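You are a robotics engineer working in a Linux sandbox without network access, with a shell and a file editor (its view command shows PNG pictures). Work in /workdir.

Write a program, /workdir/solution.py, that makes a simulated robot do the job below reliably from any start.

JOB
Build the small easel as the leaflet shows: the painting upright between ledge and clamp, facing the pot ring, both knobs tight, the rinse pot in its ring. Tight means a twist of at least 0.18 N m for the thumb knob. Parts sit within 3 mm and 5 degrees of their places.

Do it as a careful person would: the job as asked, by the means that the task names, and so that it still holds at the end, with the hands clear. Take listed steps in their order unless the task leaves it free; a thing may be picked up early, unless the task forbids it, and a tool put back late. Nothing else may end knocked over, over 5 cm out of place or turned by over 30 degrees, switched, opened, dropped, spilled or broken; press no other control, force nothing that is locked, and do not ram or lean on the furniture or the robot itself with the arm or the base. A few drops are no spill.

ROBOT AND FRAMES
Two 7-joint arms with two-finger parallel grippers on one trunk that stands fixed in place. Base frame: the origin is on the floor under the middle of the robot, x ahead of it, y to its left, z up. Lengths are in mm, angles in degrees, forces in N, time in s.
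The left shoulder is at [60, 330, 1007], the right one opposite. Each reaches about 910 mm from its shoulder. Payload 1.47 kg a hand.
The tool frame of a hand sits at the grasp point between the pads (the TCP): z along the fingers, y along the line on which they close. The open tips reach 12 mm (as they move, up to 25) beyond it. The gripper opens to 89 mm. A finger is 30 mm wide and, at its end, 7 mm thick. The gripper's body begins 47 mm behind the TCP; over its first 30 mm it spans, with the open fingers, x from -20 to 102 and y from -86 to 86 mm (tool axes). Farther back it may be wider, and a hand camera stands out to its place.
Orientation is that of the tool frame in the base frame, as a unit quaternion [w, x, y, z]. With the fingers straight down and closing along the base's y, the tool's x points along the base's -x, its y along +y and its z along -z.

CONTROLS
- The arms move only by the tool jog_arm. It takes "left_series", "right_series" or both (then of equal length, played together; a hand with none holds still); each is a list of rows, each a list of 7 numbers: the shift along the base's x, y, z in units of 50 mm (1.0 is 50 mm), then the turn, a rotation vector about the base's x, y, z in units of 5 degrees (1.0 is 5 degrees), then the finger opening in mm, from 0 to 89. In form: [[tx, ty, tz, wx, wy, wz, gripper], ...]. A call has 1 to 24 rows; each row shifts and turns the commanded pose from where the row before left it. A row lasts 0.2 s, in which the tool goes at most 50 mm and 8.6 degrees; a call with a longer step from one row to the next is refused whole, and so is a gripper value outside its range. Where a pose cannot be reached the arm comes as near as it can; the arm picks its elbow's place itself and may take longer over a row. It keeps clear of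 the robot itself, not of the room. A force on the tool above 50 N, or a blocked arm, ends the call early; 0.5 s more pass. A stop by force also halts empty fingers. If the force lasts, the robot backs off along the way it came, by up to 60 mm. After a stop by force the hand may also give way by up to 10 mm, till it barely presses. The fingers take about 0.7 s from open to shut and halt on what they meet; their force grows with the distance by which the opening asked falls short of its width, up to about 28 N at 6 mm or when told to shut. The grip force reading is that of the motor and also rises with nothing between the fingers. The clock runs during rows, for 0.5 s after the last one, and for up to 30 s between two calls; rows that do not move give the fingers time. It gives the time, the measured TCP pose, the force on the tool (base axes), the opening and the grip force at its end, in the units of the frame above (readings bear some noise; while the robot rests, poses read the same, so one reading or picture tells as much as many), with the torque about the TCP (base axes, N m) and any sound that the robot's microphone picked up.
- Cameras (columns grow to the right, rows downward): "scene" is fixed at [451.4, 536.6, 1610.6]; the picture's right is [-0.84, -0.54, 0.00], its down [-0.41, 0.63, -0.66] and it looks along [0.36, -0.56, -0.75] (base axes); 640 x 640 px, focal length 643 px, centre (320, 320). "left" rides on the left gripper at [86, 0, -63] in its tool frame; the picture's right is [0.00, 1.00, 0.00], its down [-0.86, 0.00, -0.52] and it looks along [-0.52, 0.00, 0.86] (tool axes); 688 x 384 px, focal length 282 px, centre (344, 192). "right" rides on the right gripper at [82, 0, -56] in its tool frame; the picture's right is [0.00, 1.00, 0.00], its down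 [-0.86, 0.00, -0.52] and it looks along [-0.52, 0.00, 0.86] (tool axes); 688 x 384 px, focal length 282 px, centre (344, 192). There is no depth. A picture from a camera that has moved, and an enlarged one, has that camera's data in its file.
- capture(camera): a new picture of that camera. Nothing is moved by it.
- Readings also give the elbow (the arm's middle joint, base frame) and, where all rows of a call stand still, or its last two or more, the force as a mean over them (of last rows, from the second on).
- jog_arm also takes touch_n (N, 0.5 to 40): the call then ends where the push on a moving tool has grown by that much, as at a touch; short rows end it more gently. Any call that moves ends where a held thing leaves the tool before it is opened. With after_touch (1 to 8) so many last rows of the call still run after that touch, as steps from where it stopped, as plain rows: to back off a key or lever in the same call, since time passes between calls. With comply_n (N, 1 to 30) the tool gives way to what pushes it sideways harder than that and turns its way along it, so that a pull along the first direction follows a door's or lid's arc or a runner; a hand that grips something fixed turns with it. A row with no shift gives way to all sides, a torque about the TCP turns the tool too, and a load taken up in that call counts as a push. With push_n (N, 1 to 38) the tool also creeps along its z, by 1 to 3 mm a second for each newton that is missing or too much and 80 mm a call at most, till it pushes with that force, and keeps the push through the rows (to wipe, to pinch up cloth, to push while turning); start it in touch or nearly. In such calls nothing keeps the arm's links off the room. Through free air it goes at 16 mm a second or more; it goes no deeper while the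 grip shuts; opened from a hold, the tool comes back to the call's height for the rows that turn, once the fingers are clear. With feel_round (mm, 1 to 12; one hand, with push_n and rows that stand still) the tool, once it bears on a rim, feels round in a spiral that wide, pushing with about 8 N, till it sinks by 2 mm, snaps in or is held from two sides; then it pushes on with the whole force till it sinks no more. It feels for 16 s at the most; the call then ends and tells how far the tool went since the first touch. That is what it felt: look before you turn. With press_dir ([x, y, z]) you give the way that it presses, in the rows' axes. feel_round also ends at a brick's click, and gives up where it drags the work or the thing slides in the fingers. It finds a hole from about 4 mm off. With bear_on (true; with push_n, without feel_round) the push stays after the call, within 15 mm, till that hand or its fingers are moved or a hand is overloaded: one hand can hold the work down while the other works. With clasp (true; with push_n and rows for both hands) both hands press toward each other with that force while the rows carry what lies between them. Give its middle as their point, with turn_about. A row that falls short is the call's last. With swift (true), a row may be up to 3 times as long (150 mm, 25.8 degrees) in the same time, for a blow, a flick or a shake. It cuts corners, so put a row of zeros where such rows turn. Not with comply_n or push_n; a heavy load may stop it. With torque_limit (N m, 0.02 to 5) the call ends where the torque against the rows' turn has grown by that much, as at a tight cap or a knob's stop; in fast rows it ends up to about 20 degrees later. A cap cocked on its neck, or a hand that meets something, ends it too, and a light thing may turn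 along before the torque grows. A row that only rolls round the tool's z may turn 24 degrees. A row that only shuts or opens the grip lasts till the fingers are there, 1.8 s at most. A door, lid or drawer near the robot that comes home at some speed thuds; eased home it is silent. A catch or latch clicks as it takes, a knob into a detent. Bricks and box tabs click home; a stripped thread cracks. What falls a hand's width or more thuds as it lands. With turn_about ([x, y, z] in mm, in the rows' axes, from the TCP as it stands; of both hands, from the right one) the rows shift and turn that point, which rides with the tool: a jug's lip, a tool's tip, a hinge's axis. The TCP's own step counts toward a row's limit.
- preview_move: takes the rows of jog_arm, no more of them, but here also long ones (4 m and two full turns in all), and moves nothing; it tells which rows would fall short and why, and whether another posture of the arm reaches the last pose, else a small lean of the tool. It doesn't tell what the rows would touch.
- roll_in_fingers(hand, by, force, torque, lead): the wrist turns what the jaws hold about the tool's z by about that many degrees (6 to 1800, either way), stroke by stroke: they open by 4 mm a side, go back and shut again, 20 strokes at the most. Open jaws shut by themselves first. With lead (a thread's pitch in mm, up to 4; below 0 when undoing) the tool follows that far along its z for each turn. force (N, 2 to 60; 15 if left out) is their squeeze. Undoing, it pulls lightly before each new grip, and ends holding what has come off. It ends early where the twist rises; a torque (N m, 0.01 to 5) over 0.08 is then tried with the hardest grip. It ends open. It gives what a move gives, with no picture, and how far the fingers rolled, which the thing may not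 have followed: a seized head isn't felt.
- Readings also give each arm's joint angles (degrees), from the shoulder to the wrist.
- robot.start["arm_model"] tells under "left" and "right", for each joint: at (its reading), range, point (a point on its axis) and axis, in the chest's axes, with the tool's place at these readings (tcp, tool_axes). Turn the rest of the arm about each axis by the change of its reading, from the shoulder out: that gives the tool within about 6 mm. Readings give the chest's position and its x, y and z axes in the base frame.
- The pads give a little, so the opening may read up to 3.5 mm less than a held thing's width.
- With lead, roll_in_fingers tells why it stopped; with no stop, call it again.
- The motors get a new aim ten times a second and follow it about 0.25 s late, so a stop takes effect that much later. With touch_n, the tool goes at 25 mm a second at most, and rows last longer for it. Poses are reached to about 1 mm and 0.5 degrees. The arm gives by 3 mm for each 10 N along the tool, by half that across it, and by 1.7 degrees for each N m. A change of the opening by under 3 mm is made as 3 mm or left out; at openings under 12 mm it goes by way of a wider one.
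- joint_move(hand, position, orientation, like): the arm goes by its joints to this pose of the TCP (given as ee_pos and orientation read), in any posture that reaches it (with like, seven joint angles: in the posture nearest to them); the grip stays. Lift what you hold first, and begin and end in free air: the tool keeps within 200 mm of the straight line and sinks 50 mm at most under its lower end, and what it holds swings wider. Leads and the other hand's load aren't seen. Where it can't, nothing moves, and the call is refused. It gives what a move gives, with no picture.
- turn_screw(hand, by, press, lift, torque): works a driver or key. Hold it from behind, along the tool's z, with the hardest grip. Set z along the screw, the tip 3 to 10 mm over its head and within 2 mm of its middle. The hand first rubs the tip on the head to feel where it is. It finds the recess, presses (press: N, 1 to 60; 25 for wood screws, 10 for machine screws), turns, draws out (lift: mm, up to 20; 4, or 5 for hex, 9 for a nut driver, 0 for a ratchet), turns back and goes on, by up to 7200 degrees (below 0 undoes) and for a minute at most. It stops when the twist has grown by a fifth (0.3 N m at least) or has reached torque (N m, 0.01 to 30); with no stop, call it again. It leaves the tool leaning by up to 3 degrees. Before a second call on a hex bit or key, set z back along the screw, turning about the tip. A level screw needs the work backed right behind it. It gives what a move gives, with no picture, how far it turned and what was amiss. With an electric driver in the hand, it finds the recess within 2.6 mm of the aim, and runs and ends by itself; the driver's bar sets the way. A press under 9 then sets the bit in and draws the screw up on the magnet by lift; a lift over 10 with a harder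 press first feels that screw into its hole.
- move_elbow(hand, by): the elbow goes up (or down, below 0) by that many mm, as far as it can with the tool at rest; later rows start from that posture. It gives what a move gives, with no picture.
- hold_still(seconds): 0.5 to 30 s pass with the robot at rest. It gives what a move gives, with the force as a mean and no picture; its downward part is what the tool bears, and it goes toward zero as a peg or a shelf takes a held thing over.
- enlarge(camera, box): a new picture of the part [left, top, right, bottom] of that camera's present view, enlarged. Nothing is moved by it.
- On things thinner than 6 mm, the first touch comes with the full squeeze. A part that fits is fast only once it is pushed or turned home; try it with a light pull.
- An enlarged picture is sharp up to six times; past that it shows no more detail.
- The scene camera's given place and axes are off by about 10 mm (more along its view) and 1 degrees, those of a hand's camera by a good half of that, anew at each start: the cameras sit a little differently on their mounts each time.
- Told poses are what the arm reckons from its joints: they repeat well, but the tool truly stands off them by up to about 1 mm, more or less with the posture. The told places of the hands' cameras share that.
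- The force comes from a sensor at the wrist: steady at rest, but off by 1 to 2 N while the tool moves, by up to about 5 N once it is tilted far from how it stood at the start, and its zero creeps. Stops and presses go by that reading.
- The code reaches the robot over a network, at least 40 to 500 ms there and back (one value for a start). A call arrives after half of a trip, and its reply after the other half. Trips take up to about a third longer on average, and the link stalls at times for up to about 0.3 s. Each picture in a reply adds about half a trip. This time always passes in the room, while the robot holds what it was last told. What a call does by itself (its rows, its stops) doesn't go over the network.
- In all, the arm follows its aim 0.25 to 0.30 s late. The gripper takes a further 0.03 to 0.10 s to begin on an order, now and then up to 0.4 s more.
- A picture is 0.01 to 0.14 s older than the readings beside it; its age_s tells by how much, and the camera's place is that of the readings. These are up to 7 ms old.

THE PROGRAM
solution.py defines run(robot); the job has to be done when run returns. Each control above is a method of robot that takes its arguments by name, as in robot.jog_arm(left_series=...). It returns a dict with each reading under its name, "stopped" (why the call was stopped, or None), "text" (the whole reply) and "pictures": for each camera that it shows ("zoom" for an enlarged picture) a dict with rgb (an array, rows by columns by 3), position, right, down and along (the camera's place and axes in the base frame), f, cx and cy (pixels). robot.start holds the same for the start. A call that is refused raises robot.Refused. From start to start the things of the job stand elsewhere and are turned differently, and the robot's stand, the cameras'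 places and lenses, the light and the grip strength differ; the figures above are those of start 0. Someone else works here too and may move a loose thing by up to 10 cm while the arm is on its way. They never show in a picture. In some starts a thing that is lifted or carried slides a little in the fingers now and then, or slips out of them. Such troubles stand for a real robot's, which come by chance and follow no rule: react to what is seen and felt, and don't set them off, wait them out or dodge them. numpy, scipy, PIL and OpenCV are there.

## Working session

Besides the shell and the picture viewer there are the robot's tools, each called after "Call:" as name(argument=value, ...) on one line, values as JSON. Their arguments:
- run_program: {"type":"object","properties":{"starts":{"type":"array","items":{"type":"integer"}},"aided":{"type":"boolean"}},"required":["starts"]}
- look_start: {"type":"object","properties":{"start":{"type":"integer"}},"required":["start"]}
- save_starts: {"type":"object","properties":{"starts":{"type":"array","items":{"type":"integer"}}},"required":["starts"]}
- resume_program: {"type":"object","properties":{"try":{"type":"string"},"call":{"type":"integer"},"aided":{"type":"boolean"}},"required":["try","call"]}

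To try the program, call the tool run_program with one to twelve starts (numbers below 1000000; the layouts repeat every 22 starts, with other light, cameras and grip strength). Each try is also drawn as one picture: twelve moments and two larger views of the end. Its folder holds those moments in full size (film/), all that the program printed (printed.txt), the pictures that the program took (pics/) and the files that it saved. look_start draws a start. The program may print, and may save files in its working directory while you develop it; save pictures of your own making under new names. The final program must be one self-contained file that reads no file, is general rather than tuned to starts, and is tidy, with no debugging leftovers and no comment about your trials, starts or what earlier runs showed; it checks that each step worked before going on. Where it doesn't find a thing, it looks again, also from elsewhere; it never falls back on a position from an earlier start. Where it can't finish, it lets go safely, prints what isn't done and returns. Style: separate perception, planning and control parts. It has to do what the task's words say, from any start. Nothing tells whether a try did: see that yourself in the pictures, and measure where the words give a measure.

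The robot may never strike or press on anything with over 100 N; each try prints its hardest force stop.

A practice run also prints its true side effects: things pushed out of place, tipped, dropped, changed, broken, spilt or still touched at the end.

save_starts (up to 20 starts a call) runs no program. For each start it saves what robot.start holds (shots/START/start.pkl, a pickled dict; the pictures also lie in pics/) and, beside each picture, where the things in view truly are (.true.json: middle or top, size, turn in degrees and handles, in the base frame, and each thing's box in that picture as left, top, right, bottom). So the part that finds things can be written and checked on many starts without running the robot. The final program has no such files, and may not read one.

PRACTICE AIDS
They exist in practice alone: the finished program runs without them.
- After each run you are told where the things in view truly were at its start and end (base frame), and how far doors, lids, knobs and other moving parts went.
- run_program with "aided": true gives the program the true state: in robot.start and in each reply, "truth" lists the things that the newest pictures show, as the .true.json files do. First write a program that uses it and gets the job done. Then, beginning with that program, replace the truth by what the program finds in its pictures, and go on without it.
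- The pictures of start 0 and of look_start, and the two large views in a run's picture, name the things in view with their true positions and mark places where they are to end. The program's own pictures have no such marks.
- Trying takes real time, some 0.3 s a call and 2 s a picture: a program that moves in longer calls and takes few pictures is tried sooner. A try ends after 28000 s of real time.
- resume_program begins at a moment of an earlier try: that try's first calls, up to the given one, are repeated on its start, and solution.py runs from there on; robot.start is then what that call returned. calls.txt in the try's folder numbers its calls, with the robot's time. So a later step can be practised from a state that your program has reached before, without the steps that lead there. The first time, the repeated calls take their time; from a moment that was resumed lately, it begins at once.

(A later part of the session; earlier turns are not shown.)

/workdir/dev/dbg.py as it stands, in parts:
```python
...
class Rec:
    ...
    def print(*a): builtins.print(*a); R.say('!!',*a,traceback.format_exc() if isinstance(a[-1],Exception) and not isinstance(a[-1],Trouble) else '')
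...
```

```bash
cd /workdir/dev; export OMP_NUM_THREADS=1 OPENBLAS_NUM_THREADS=1; python3 t20.py $(ls ../runs | grep -E "^0(13|14|18|21|22|23)_") 2>&1 > /tmp/sl.txt; python3 - <<'EOF'
import re,numpy as np
for l in open('/tmp/sl.txt'):
    if l.startswith('=='): print(l.strip()); continue
    P=[np.array(x.split(),float) for x in re.findall(r'\[([-\d. ]+)\]',l.split('pos')[1])]
    g=eval(l.split('gaps')[1].split('pos')[0])
    d=max([np.hypot(*(p-P[0])[[0,2]]) for p in P] or [0])
    if d>2.8 or g[-1]<g[0]-2: print('  ',l.strip()[:170])
EOF
sed -n '/mount knob 1/,/slipped/p' ../runs/021_start23/log.txt | cut -c1-200
```

```text
== 013_start12
== 013_start6
== 014_start0
   l 126  46s spacer block gaps [28.1] pos [-0.1  0.2 30. ] [ 0.  -0.2 30.4] [ 2.7 -0.2 32.9]
== 014_start1
== 014_start13
== 014_start7
   l 144  23s thumb knob gaps [52.0] pos [ 68.   -7.1 -15.9] [ 15.2 212.7 320.7] [ 15.2 212.7 320.7]
   r 169  41s balloon painting gaps [10.4] pos [-16.1  -7.8  68.4] [-14.6  -0.3  64.7] [-14.5  -0.2  65.2]
== 018_start1
== 018_start12
   l 158  22s thumb knob gaps [52.0] pos [60.6  6.5 -4.7] [-58.8 203.7 330.3] [-58.8 203.7 330.3]
   r 203  17s canvas clamp gaps [51.2, 50.8] pos [21.1 -0.2 16.3] [21.3 -0.1 19.1] [21.3 -0.1 19.1]
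   r 242  16s head rail gaps [26.0] pos [20.6  0.3 20.8] [21.2  0.6 22.8] [20.8  0.8 23.8]
== 018_start3
   l 96 100s spacer block gaps [28.4, 28.0, 28.4, 28.0, 28.4, 0.0] pos [ 2.6  0.2 23.4] [ 2.6 -0.8 24.2] [ 2.6 -0.3 23.1]
   l 235  94s spacer block gaps [28.0] pos [ 1.9  2.1 23.7] [ 2.  -0.4 24.5] [-1.4 -0.4 24.6]
   l 289  87s spacer block gaps [28.0] pos [ 1.6  2.1 23.9] [ 1.5  0.3 24.4] [-6.7 -0.1 30. ]
   r 73  19s easel mast gaps [16.0] pos [19.7  0.3 21.8] [18.6  0.4 19.1] [18.6  0.4 19.1]
== 018_start5
== 021_start20
   r 250  19s head rail gaps [26.0] pos [21.4 -0.7 20.6] [21.4  0.6 23.7] [22.   0.1 23.2]
== 021_start21
   r 200  12s balloon painting gaps [10.3] pos [-7.6 -8.  70.1] [-7.4 -0.3 66.6] [-7.4 -0.3 66.6]
== 021_start23
   l 106  20s spacer block gaps [28.0] pos [-0.7 -1.1 25.4] [ 2.   0.  27.1] [ 2.   0.  27.1]
   l 155  22s canvas ledge gaps [52.0] pos [-74.1  -0.6  49.4] [-72.3   0.2  55.2] [-72.2  -0.2  54.6]
   l 356   6s thumb knob gaps [29.2, 28.4, 0.0] pos [-1.   0.1 20.3]
   r 81  16s easel mast gaps [16.0] pos [20.6 -0.1 21.5] [17.3 -0.1 23.3] [18.2  0.8 22.6]
== 021_start25
   r 174  13s balloon painting gaps [10.3] pos [ 9.1 -9.1 70.8] [ 8.  -0.3 66.5] [ 8.9  0.1 66.4]
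== 022_start26
   l 153  21s thumb knob gaps [52.0] pos [-16.1  75.2  27.3] [-120.2  288.5  337.8] [-120.2  288.5  337.8]
   r 179  11s balloon painting gaps [10.4] pos [-14.   -6.6  69.1] [-12.9   1.4  64.7] [-12.9   1.4  64.7]
== 022_start37
== 022_start42
   r 184  14s balloon painting gaps [10.1, 10.5] pos [-9.5 -7.2 69.2] [-8.4 -0.5 65.2] [-8.5 -0.7 66.2]
== 022_start43
== 023_start22
== 023_start27
== 023_start28
   l 73  18s easel mast gaps [16.3, 16.0] pos [ 1.6  0.7 20.1] [-72.3  -1.2   7.8] [-64.6  -1.   11.1]
== 023_start33
== mount knob 1 call 332 t=655
# next_move left [798.7 256.4 748.8] cost 2.1 table True hook None toolz [0.26, -0.01, -0.97] -> [-0.16, -0.21, -0.97] cpu 1.5
  333 joint l [ 5. 47.  2. 70. -3. 48.  5.] dq1 t=660 p [783.3, 256.8, 865.5] F [-0.2, -0.3, -0.3] g 44.4  
  334 joint l [ 5. 52.  2. 67. -3. 46.  5.] dq1 t=661 p [793.1, 256.7, 826.0] F [0.2, -0.2, -0.5] g 44.4  
  335 jog_a l (1, [0.0, 0.0, 0.0, 0.0, 0.0, 0.0, 51.0])   t=662 p [793.4, 256.7, 826.9] F [0.0, 0.1, -0.7] g 51.2  
  336 capture left
  337 capture scene
# before_pick knob [798.2 256.  748.8] err [ 1.2  1.  -0.2] yaw -47.4/-56.0 tilt 0.0/0 cpu 0.7
  338 jog_a l (4, [-0.5, -0.4, -55.1, -0.2, 0.2, -0.0, 51.0]) touch_n=8   t=666 p [792.7, 255.7, 771.3] F [0.1, -0.2, -0.4] g 51.2  
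  339 capture left
# between_fingers True kno:0.51/50 cpu 0.0
  340 jog_a l (1, [0.0, 0.0, 0.0, 0.0, 0.0, 0.0, 0.0])   t=668 p [792.7, 255.7, 771.4] F [0.0, -0.3, -0.4] g 29.2  
  341 jog_a l (6, [0.2, 0.6, 55.4, 0.1, -0.2, 0.0, 0.0])   t=670 p [793.2, 256.7, 826.9] F [-0.1, -0.3, -0.9] g 29.2  
  342 joint l [ -3.  27.  -0.  80.   5.  59. -18.] dq1 t=672 p [724.7, 357.4, 995.8] F [-0.1, -0.3, -0.6] g 29.2  
  343 joint l [  14.   30.   16.  102.    9.   52. -105.] dq0 t=676 p [534.9, 24.9, 826.9] F [-1.0, 0.4, -0.3] g 29.2  
  344 jog_a l (3, [0.5, -0.5, -25.4, 0.0, -0.1, -0.1, 0.0])   t=677 p [536.7, 24.2, 801.7] F [-1.1, 0.1, 0.0] g 29.2  
  345 jog_a l (2, [-1.3, 0.2, -38.2, -0.1, -0.1, -0.1, 0.0]) touch_n=6.0   t=679 p [535.3, 25.3, 771.5] F [-1.0, 0.5, 0.2] g 29.2 STOP stopped in row 2 (left hand): the force on the tool changed by as
# lower height 0.0 lateral [-0.1 -0.7] cpu 0.0
  346 jog_a l (1, [0.0, 0.0, 0.0, 0.0, 0.0, 0.0, 51.0])   t=680 p [535.0, 23.6, 771.4] F [-1.0, 0.5, -0.1] g 51.2  
  347 jog_a l (5, [0.0, 0.0, 55.0, 0.0, 0.0, 0.0, 51.0])   t=682 p [534.4, 24.3, 826.3] F [-1.2, 0.5, -0.5] g 51.2  
== mount knob 1 call 347 t=682
# next_move left [532.  20. 749.] cost 1.6 table False hook None toolz [-0.0, -0.0, -1.0] -> [0.09, -0.16, -0.98] cpu 1.1
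  348 joint r [ -45.   39.   30.   95.   61.  106. -128.] dq0 t=685 p [558.0, -275.4, 1032.3] F [-0.8, 0.1, -0.6] g 0.0  
  349 joint l [ 10.  18.   1. 117.  30.  63. -48.] dq1 t=688 p [482.1, 153.5, 840.5] F [-2.0, 0.4, -0.7] g 51.2  
  350 joint l [ 35.  28.  -2. 104.   1.  48.  40.] dq0 t=690 p [532.6, 19.9, 823.2] F [-0.5, 0.1, 0.3] g 51.2  
  351 jog_a l (1, [0.0, 0.0, 0.0, 0.0, 0.0, 0.0, 51.0])   t=691 p [532.3, 20.0, 823.3] F [-0.5, 0.4, 0.2] g 51.2  
  352 capture left
  353 capture scene
# before_pick knob [533.1  21.4 748.9] err [ 1.1  0.4 -0.1] yaw -172.6/178.0 tilt 0.0/0 cpu 0.7
  354 jog_a l (4, [0.8, 1.4, -54.7, -0.2, -0.0, 0.1, 51.0]) touch_n=8   t=695 p [532.8, 21.4, 769.4] F [-0.4, 0.4, 0.0] g 51.2  
  355 capture left
# between_fingers True kno:0.40/52 cpu 0.0
  356 jog_a l (1, [0.0, 0.0, 0.0, 0.0, 0.0, 0.0, 0.0])   t=697 p [532.9, 21.3, 769.3] F [-0.5, 0.3, 0.0] g 29.2  
  357 jog_a l (6, [0.2, 0.1, 54.3, 0.2, 0.2, -0.0, 0.0])   t=699 p [532.9, 21.3, 823.5] F [-0.1, 0.4, -0.2] g 29.2  
  358 joint l [ 31.  16. -11.  99.   7.  63.  32.] dq1 t=700 p [580.3, 117.9, 958.5] F [-0.3, 0.7, -0.3] g 28.4  
  359 joint l [37. 10. -6. 87.  6. 74. 58.] dq5 t=702 p [541.7, 29.7, 1066.1] F [-1.8, -1.1, 1.0] g 0.0 STOP stopped (left hand): the held thing left the tool; the commanded pose is now the measured o
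!! Trouble: the knob slipped out of the left hand 
== mount knob 1 call 388 t=742
!! Trouble: no knob is to be seen 
== recover knob 1 call 388 t=742
  389 joint l [ 60. -23.   1. 115. -58.  74. 123.] dq0 t=749 p [421.3, 58.1, 1248.3] F [1.3, -1.6, -1.8] g 43.2  
  390 joint l [ 81. -13.  15. 123. -62.  85. 110.] dq3 t=750 p [229.9, -76.7, 1129.0] F [0.8, -1.9, -2.4] g 43.2  
  391 enlarge left
  392 joint r [-18.  -6.  14.  98.  31.  39. -43.] dq2 t=753 p [664.1, -315.4, 1282.8] F [-0.6, 0.0, -0.5] g 0.0  
  393 joint r [-39.  31.  27.  77.  53. 105. -70.] dq1 t=756 p [592.9, -282.1, 1120.2] F [-0.7, -0.2, -0.3] g 0.0  
  394 enlarge right
  395 enlarge scene
# find_on_easel knob 1 None cpu 1.1
== find_missing None call 395 t=756
  396 joint l [ 40. -15.   9. 131. -49.  76. 142.] dq1 t=758 p [430.7, 154.8, 1039.8] F [1.1, -0.9, -0.6] g 43.2  
  397 capture left
  398 joint r [-39.  26.  33.  71.  56. 101. -55.] dq1 t=760 p [605.3, -248.0, 1213.5] F [-0.8, -0.1, -0.2] g 0.0  
  399 joint r [ 20.  -6.  15. 117. -40.  76. 108.] dq3 t=764 p [493.3, -198.9, 1044.6] F [-0.6, 0.0, -0.1] g 0.0  
  400 capture right
  401 joint l [ 25.  -9.  -3. 135. -57.  70. 146.] dq1 t=766 p [486.6, 347.2, 982.7] F [0.6, 0.0, 0.6] g 43.2  
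  402 joint l [  -3.   16.   -3.  114. -115.  -53.   35.] dq2 t=769 p [525.7, 159.3, 977.8] F [-1.2, -1.3, -2.4] g 43.2  
  403 capture left
  404 joint r [ 40. -30.  11. 142. -38.  59.  88.] dq2 t=771 p [379.9, -112.2, 1044.7] F [-0.5, 0.3, -0.7] g 0.0  
  405 capture right
  406 capture scene
  407 joint l [ -11.   13.   -6.  117. -105.  -33.   47.] dq1 t=777 p [618.0, 306.0, 977.6] F [0.2, -1.3, -2.6] g 43.2  
  408 capture left
  409 joint r [ 32.  26. -10.  82. -48.  68.  65.] dq0 t=780 p [705.2, -218.0, 1050.6] F [-0.8, 0.1, -0.3] g 0.0  
  410 capture right
  411 joint l [ 25.   9. -11. 122. -81.  -2. 112.] dq2 t=783 p [624.4, 105.7, 970.7] F [0.5, -1.3, -2.2] g 43.2  
  412 capture left
  413 joint r [ 16. -14.   0. 137. -49.  11.  25.] dq1 t=786 p [566.9, -163.5, 1050.3] F [-0.6, 0.2, -0.4] g 0.0  
  414 capture right
  415 capture scene
# find_missing [['knob']] cpu 10.2
== mount knob 1 call 415 t=786
!! Trouble: no knob is to be seen 
== recover knob 1 call 415 t=786
  416 joint l [ 30. -12.  -9. 133. -64.  12.  90.] dq4 t=792 p [564.9, 113.0, 1064.4] F [0.4, -1.6, -2.4] g 43.2  
  417 joint l [ 81. -13.  15. 123. -62.  85. 110.] dq3 t=794 p [230.6, -76.0, 1129.9] F [0.7, -1.6, -2.2] g 43.2  
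  418 enlarge left
  419 joint r [-34.  15.  29.  88.  45.  69. -68.] dq5 t=797 p [665.1, -260.1, 1134.4] F [-0.6, -0.1, -0.1] g 0.0  
  420 joint r [-39.  31.  27.  77.  53. 105. -70.] dq1 t=799 p [592.6, -282.1, 1121.0] F [-0.9, 0.0, -0.4] g 0.0  
  421 enlarge right
  422 enlarge scene
# find_on_easel knob 1 None cpu 1.0
== find_missing None call 422 t=799
  423 joint l [ 40. -15.   9. 131. -49.  76. 142.] dq1 t=802 p [430.7, 155.4, 1039.9] F [0.7, -0.6, -0.3] g 43.2  
  424 capture left
  425 joint r [ 20.  11. -21.  91.  10. 110.  56.] dq3 t=805 p [454.4, -291.1, 1043.5] F [-0.6, 0.0, -0.2] g 0.0  
  426 joint r [ 48.  23. -20.  82. -30.  91. 113.] dq2 t=807 p [576.9, -168.6, 1044.5] F [-0.9, 0.2, -0.3] g 0.0  
  427 capture right
  428 joint l [ 51.   5.  10. 118. -48.  60. 108.] dq5 t=809 p [415.4, -44.4, 967.5] F [1.1, -0.4, -1.1] g 43.2  
  429 capture left
  430 joint r [ 18.  -8. -43. 122.  49.  64. -73.] dq2 t=814 p [544.3, -401.3, 1051.0] F [-0.6, 0.1, -0.4] g 0.0  
  431 capture right
  432 capture scene
  433 joint l [ 10. -16.  -3. 143. -32.   4.   2.] dq1 t=821 p [574.0, 234.5, 1046.8] F [0.8, -1.7, -1.9] g 43.2  
  434 capture left
  435 joint r [ 15. -10. -40. 117.  47.  68. -67.] dq0 t=823 p [544.1, -401.5, 1091.1] F [-0.8, 0.4, -0.3] g 0.0  
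  436 joint r [ 32.  26. -10.  82. -48.  68.  65.] dq1 t=826 p [705.3, -217.2, 1050.5] F [-0.7, 0.6, -0.6] g 0.0  
  437 capture right
  438 joint l [ -12.   46.   12.   66.   50.   70. -102.] dq1 t=829 p [757.0, 203.7, 965.8] F [-2.2, -0.8, -2.2] g 43.2  
  439 capture left
  440 joint r [ 16. -14.   0. 137. -49.  11.  25.] dq1 t=832 p [567.1, -163.5, 1050.6] F [-0.7, 0.4, -0.7] g 0.0  
  441 capture right
  442 capture scene
# find_missing [['knob']] cpu 8.8
== mount knob 1 call 442 t=832
!! Trouble: no knob is to be seen 
== recover knob 1 call 442 t=832
  443 joint l [  -6.   21.   -5.   89.   74.  106. -115.] dq2 t=838 p [580.4, 175.4, 1139.9] F [-4.2, -1.2, -2.5] g 43.2  
  444 enlarge left
  445 joint r [-37.  26.  29.  73.  50.  95. -65.] dq1 t=841 p [629.4, -274.8, 1161.4] F [-0.8, -0.2, -0.8] g 0.0  
  446 joint r [-39.  31.  27.  77.  53. 105. -70.] dq1 t=842 p [592.4, -281.6, 1120.9] F [-1.2, -0.3, -0.6] g 0.0  
  447 enlarge right
  448 enlarge scene
# find_on_easel knob 1 None cpu 1.0
== find_missing None call 448 t=842
  449 joint l [-20.   2. -15. 113.  53.  74. -80.] dq5 t=846 p [549.7, 464.4, 1039.9] F [-0.9, -1.1, -2.4] g 43.2  
  450 capture left
  451 joint r [-0.  3. 23. 87.  4. 76. 88.] dq1 t=850 p [553.2, -108.3, 1151.3] F [-0.9, 0.2, -0.5] g 0.0  
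  452 joint r [ 20.  -6.  15. 117. -40.  76. 108.] dq3 t=852 p [493.9, -198.6, 1044.3] F [-0.4, 0.1, -0.4] g 0.0  
  453 capture right
  454 joint l [  -6.   35.    4.   77.   44.   88. -148.] dq0 t=855 p [636.9, 188.3, 978.3] F [-2.9, 0.0, -1.5] g 43.2  
  455 capture left
  456 joint r [ 40. -30.  11. 142. -38.  59.  88.] dq2 t=857 p [380.5, -112.0, 1044.4] F [-0.7, 0.2, -0.1] g 0.0  
  457 capture right
  458 capture scene
  459 joint l [   5.  -16.   -3.  137.   57.   21. -102.] dq0 t=865 p [578.0, 305.9, 1046.9] F [0.5, -1.5, -2.3] g 43.2  
  460 capture left
  461 joint r [ 32.  26. -10.  82. -48.  68.  65.] dq0 t=867 p [705.7, -218.3, 1050.1] F [-0.4, 0.1, -0.4] g 0.0  
  462 capture right
  463 joint l [ -12.   46.   12.   66.   50.   70. -102.] dq1 t=870 p [757.6, 202.9, 965.3] F [-1.8, -1.2, -2.1] g 43.2  
  464 capture left
  465 joint r [ 16. -14.   0. 137. -49.  11.  25.] dq1 t=872 p [567.3, -164.0, 1050.5] F [-0.6, -0.5, -0.2] g 0.0  
  466 capture right
  467 capture scene
# find_missing [['knob']] cpu 10.6
== mount knob 1 call 467 t=872
!! Trouble: no knob is to be seen 
== recover knob 1 call 467 t=872
  468 joint l [  -6.   21.   -5.   89.   74.  106. -115.] dq2 t=879 p [580.5, 175.5, 1139.9] F [-4.0, -0.9, -2.4] g 43.2  
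  469 enlarge left
  470 joint r [-23.   2.  17.  85.  19.  78. -60.] dq11 t=882 p [601.3, -308.9, 1194.4] F [-0.6, -0.1, -0.4] g 0.0  
  471 joint r [-39.  31.  27.  77.  53. 105. -70.] dq0 t=883 p [592.3, -281.3, 1120.1] F [-0.8, -0.1, -0.3] g 0.0  
  472 enlarge right
  473 enlarge scene
# find_on_easel knob 1 None cpu 1.1
== find_missing None call 473 t=883
  474 joint l [-20.   2. -15. 113.  53.  74. -80.] dq5 t=886 p [549.0, 466.1, 1039.9] F [-0.5, -1.1, -2.3] g 43.2  
  475 capture left
  476 joint r [-22.  11.  -1.  96.  24.  88.  27.] dq3 t=890 p [538.0, -426.6, 1025.0] F [-0.4, -0.3, -0.2] g 0.0  
  477 joint r [ 48.  23. -20.  82. -30.  91. 113.] dq1 t=892 p [576.8, -168.8, 1044.8] F [-0.7, 0.3, 0.0] g 0.0  
  478 capture right
  479 joint l [  -6.   35.    4.   77.   44.   88. -148.] dq0 t=895 p [638.2, 187.6, 978.0] F [-2.3, 0.0, -1.7] g 43.2  
  480 capture left
  481 joint r [ 47. -30.   5. 141. -41.  61.  90.] dq2 t=897 p [380.4, -112.5, 1044.5] F [-1.0, 0.0, -0.1] g 0.0  
  482 capture right
  483 capture scene
  484 joint l [   5.  -16.   -3.  137.   57.   21. -102.] dq1 t=904 p [577.7, 305.4, 1047.1] F [0.1, -1.3, -2.4] g 43.2  
  485 capture left
  486 joint r [ 32.  26. -10.  82. -48.  68.  65.] dq1 t=907 p [705.9, -218.3, 1050.6] F [-0.5, -0.1, -0.5] g 0.0  
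  487 capture right
  488 joint l [ -12.   46.   12.   66.   50.   70. -102.] dq1 t=909 p [758.0, 202.6, 964.8] F [-1.8, -1.0, -2.6] g 43.2  
  489 capture left
  490 joint r [ 16. -14.   0. 137. -49.  11.  25.] dq1 t=912 p [567.4, -163.8, 1050.4] F [-0.4, 0.0, 0.0] g 0.0  
  491 capture right
  492 capture scene
# find_missing [['knob']] cpu 9.7
== mount knob 1 call 492 t=912
!! Trouble: no knob is to be seen 
== recover knob 1 call 492 t=912
  493 joint l [  -6.   21.   -5.   89.   74.  106. -115.] dq2 t=918 p [581.5, 175.1, 1139.2] F [-3.5, -0.7, -2.4] g 43.2  
  494 enlarge left
  495 joint r [-20.  17.  -0.  97.  37.  75. -25.] dq1 t=921 p [610.8, -389.7, 989.3] F [-0.7, -0.1, -0.5] g 0.0  
  496 joint r [-39.  31.  27.  77.  53. 105. -70.] dq1 t=923 p [592.8, -281.4, 1121.2] F [-0.9, 0.2, -0.4] g 0.0  
  497 enlarge right
  498 enlarge scene
# find_on_easel knob 1 None cpu 1.0
== find_missing None call 498 t=923
  499 joint l [-20.   2. -15. 113.  53.  74. -80.] dq5 t=926 p [548.9, 465.2, 1039.6] F [-0.8, -0.8, -2.3] g 43.2  
  500 capture left
  501 joint r [-38.  16.  27.  67.  53. 105. -70.] dq1 t=927 p [566.4, -263.9, 1278.7] F [-0.7, 0.1, -0.4] g 0.0  
  502 joint r [ 48.  23. -20.  82. -30.  91. 113.] dq4 t=932 p [577.0, -168.9, 1044.2] F [-0.7, -0.2, -0.3] g 0.0  
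  503 capture right
  504 joint l [  -6.   35.    4.   77.   44.   88. -148.] dq2 t=935 p [637.0, 188.0, 977.7] F [-2.4, 0.2, -1.4] g 43.2  
  505 capture left
  506 joint r [ 47. -30.   5. 141. -41.  61.  90.] dq3 t=938 p [380.6, -112.3, 1044.5] F [-0.6, 0.4, -0.1] g 0.0  
  507 capture right
  508 capture scene
  509 joint l [   5.  -16.   -3.  137.   57.   21. -102.] dq0 t=945 p [578.3, 305.7, 1047.4] F [0.4, -1.4, -2.0] g 43.2  
  510 capture left
  511 joint r [ 32.  26. -10.  82. -48.  68.  65.] dq1 t=948 p [705.7, -217.7, 1050.3] F [-0.7, 0.1, -0.6] g 0.0  
  512 capture right
  513 joint l [ -12.   46.   12.   66.   50.   70. -102.] dq0 t=950 p [757.3, 203.0, 965.1] F [-1.8, -1.0, -2.3] g 43.2  
  514 capture left
  515 joint r [ 16. -14.   0. 137. -49.  11.  25.] dq1 t=953 p [567.5, -164.1, 1050.7] F [-0.8, 0.0, -0.6] g 0.0  
  516 capture right
  517 capture scene
# find_missing [['knob']] cpu 9.7
== mount knob 1 call 517 t=953
!! Trouble: no knob is to be seen 
  518 joint l [-10. -20.   0. 125.   0.  50.   0.] dq0 t=960 p [525.9, 412.3, 1095.1] F [0.9, -0.6, -0.4] g 43.2  
  519 joint r [-10. -20.   0. 125.   0.  50.   0.] dq0 t=962 p [525.9, -412.2, 1094.4] F [-1.0, -0.1, -0.5] g 0.0  
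!! Not done: knob, pot 
END t=962 cpu 171 mem 519
```

```bash
cd /workdir/dev; cat build.sh; wc -l src/*; ls; ls ../runs | tail -20
```

```text
#!/bin/bash
# usage: build.sh [extra files appended]  -> ../solution.py and ./sol.py (importable, no extras)
cd /workdir/dev; cat src/*.py > sol.py; cat src/*.py "$@" > ../solution.py; python3 -m py_compile ../solution.py && wc -l ../solution.py
   162 src/00_head.py
   299 src/10_parts.py
   159 src/20_robot.py
    56 src/25_world.py
   223 src/30_perception.py
   221 src/32_search.py
   382 src/40_planning.py
   183 src/45_ways.py
   126 src/50_control.py
   301 src/60_eyes.py
   370 src/70_job.py
  2482 total
build.sh
dbg.py
e1.py
e2.py
e3.py
e4.py
ed.py
f1.py
f2.py
fake.py
g1.py
g2.py
h0.py
k0.py
k1.py
lib0.py
m1.py
m2.py
m3.py
mount0.npy
mount0b.npy
o_drop.py
o_survey.py
off.py
p1.py
p2.py
p3.py
rp.py
s1.py
sheet.py
sol.py
src
src_014
src_018
src_019
src_021
src_022
st.pkl
t1.py
t10.py
t11.py
t12.py
t13.py
t14.py
t15.py
t16.py
t17.py
t2.py
t20.py
t21.py
t22.py
t23.py
t24.py
t25.py
t26.py
t27.py
t28.py
t29.py
t3.py
t30.py
t31.py
t32.py
t4.py
t5.py
t6.py
t7.py
t8.py
t9.py
v1.py
v10.py
v2.py
v3.py
v4.py
v5.py
v6.py
v7.py
v8.py
v9.py
vis0.py
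x1.py
x2.py
x3.py
x4.py
016_start0
017_start0
018_start1
018_start12
018_start3
018_start5
019_start12
020_start12
021_start20
021_start21
021_start23
021_start25
022_start26
022_start37
022_start42
022_start43
023_start22
023_start27
023_start28
023_start33
```

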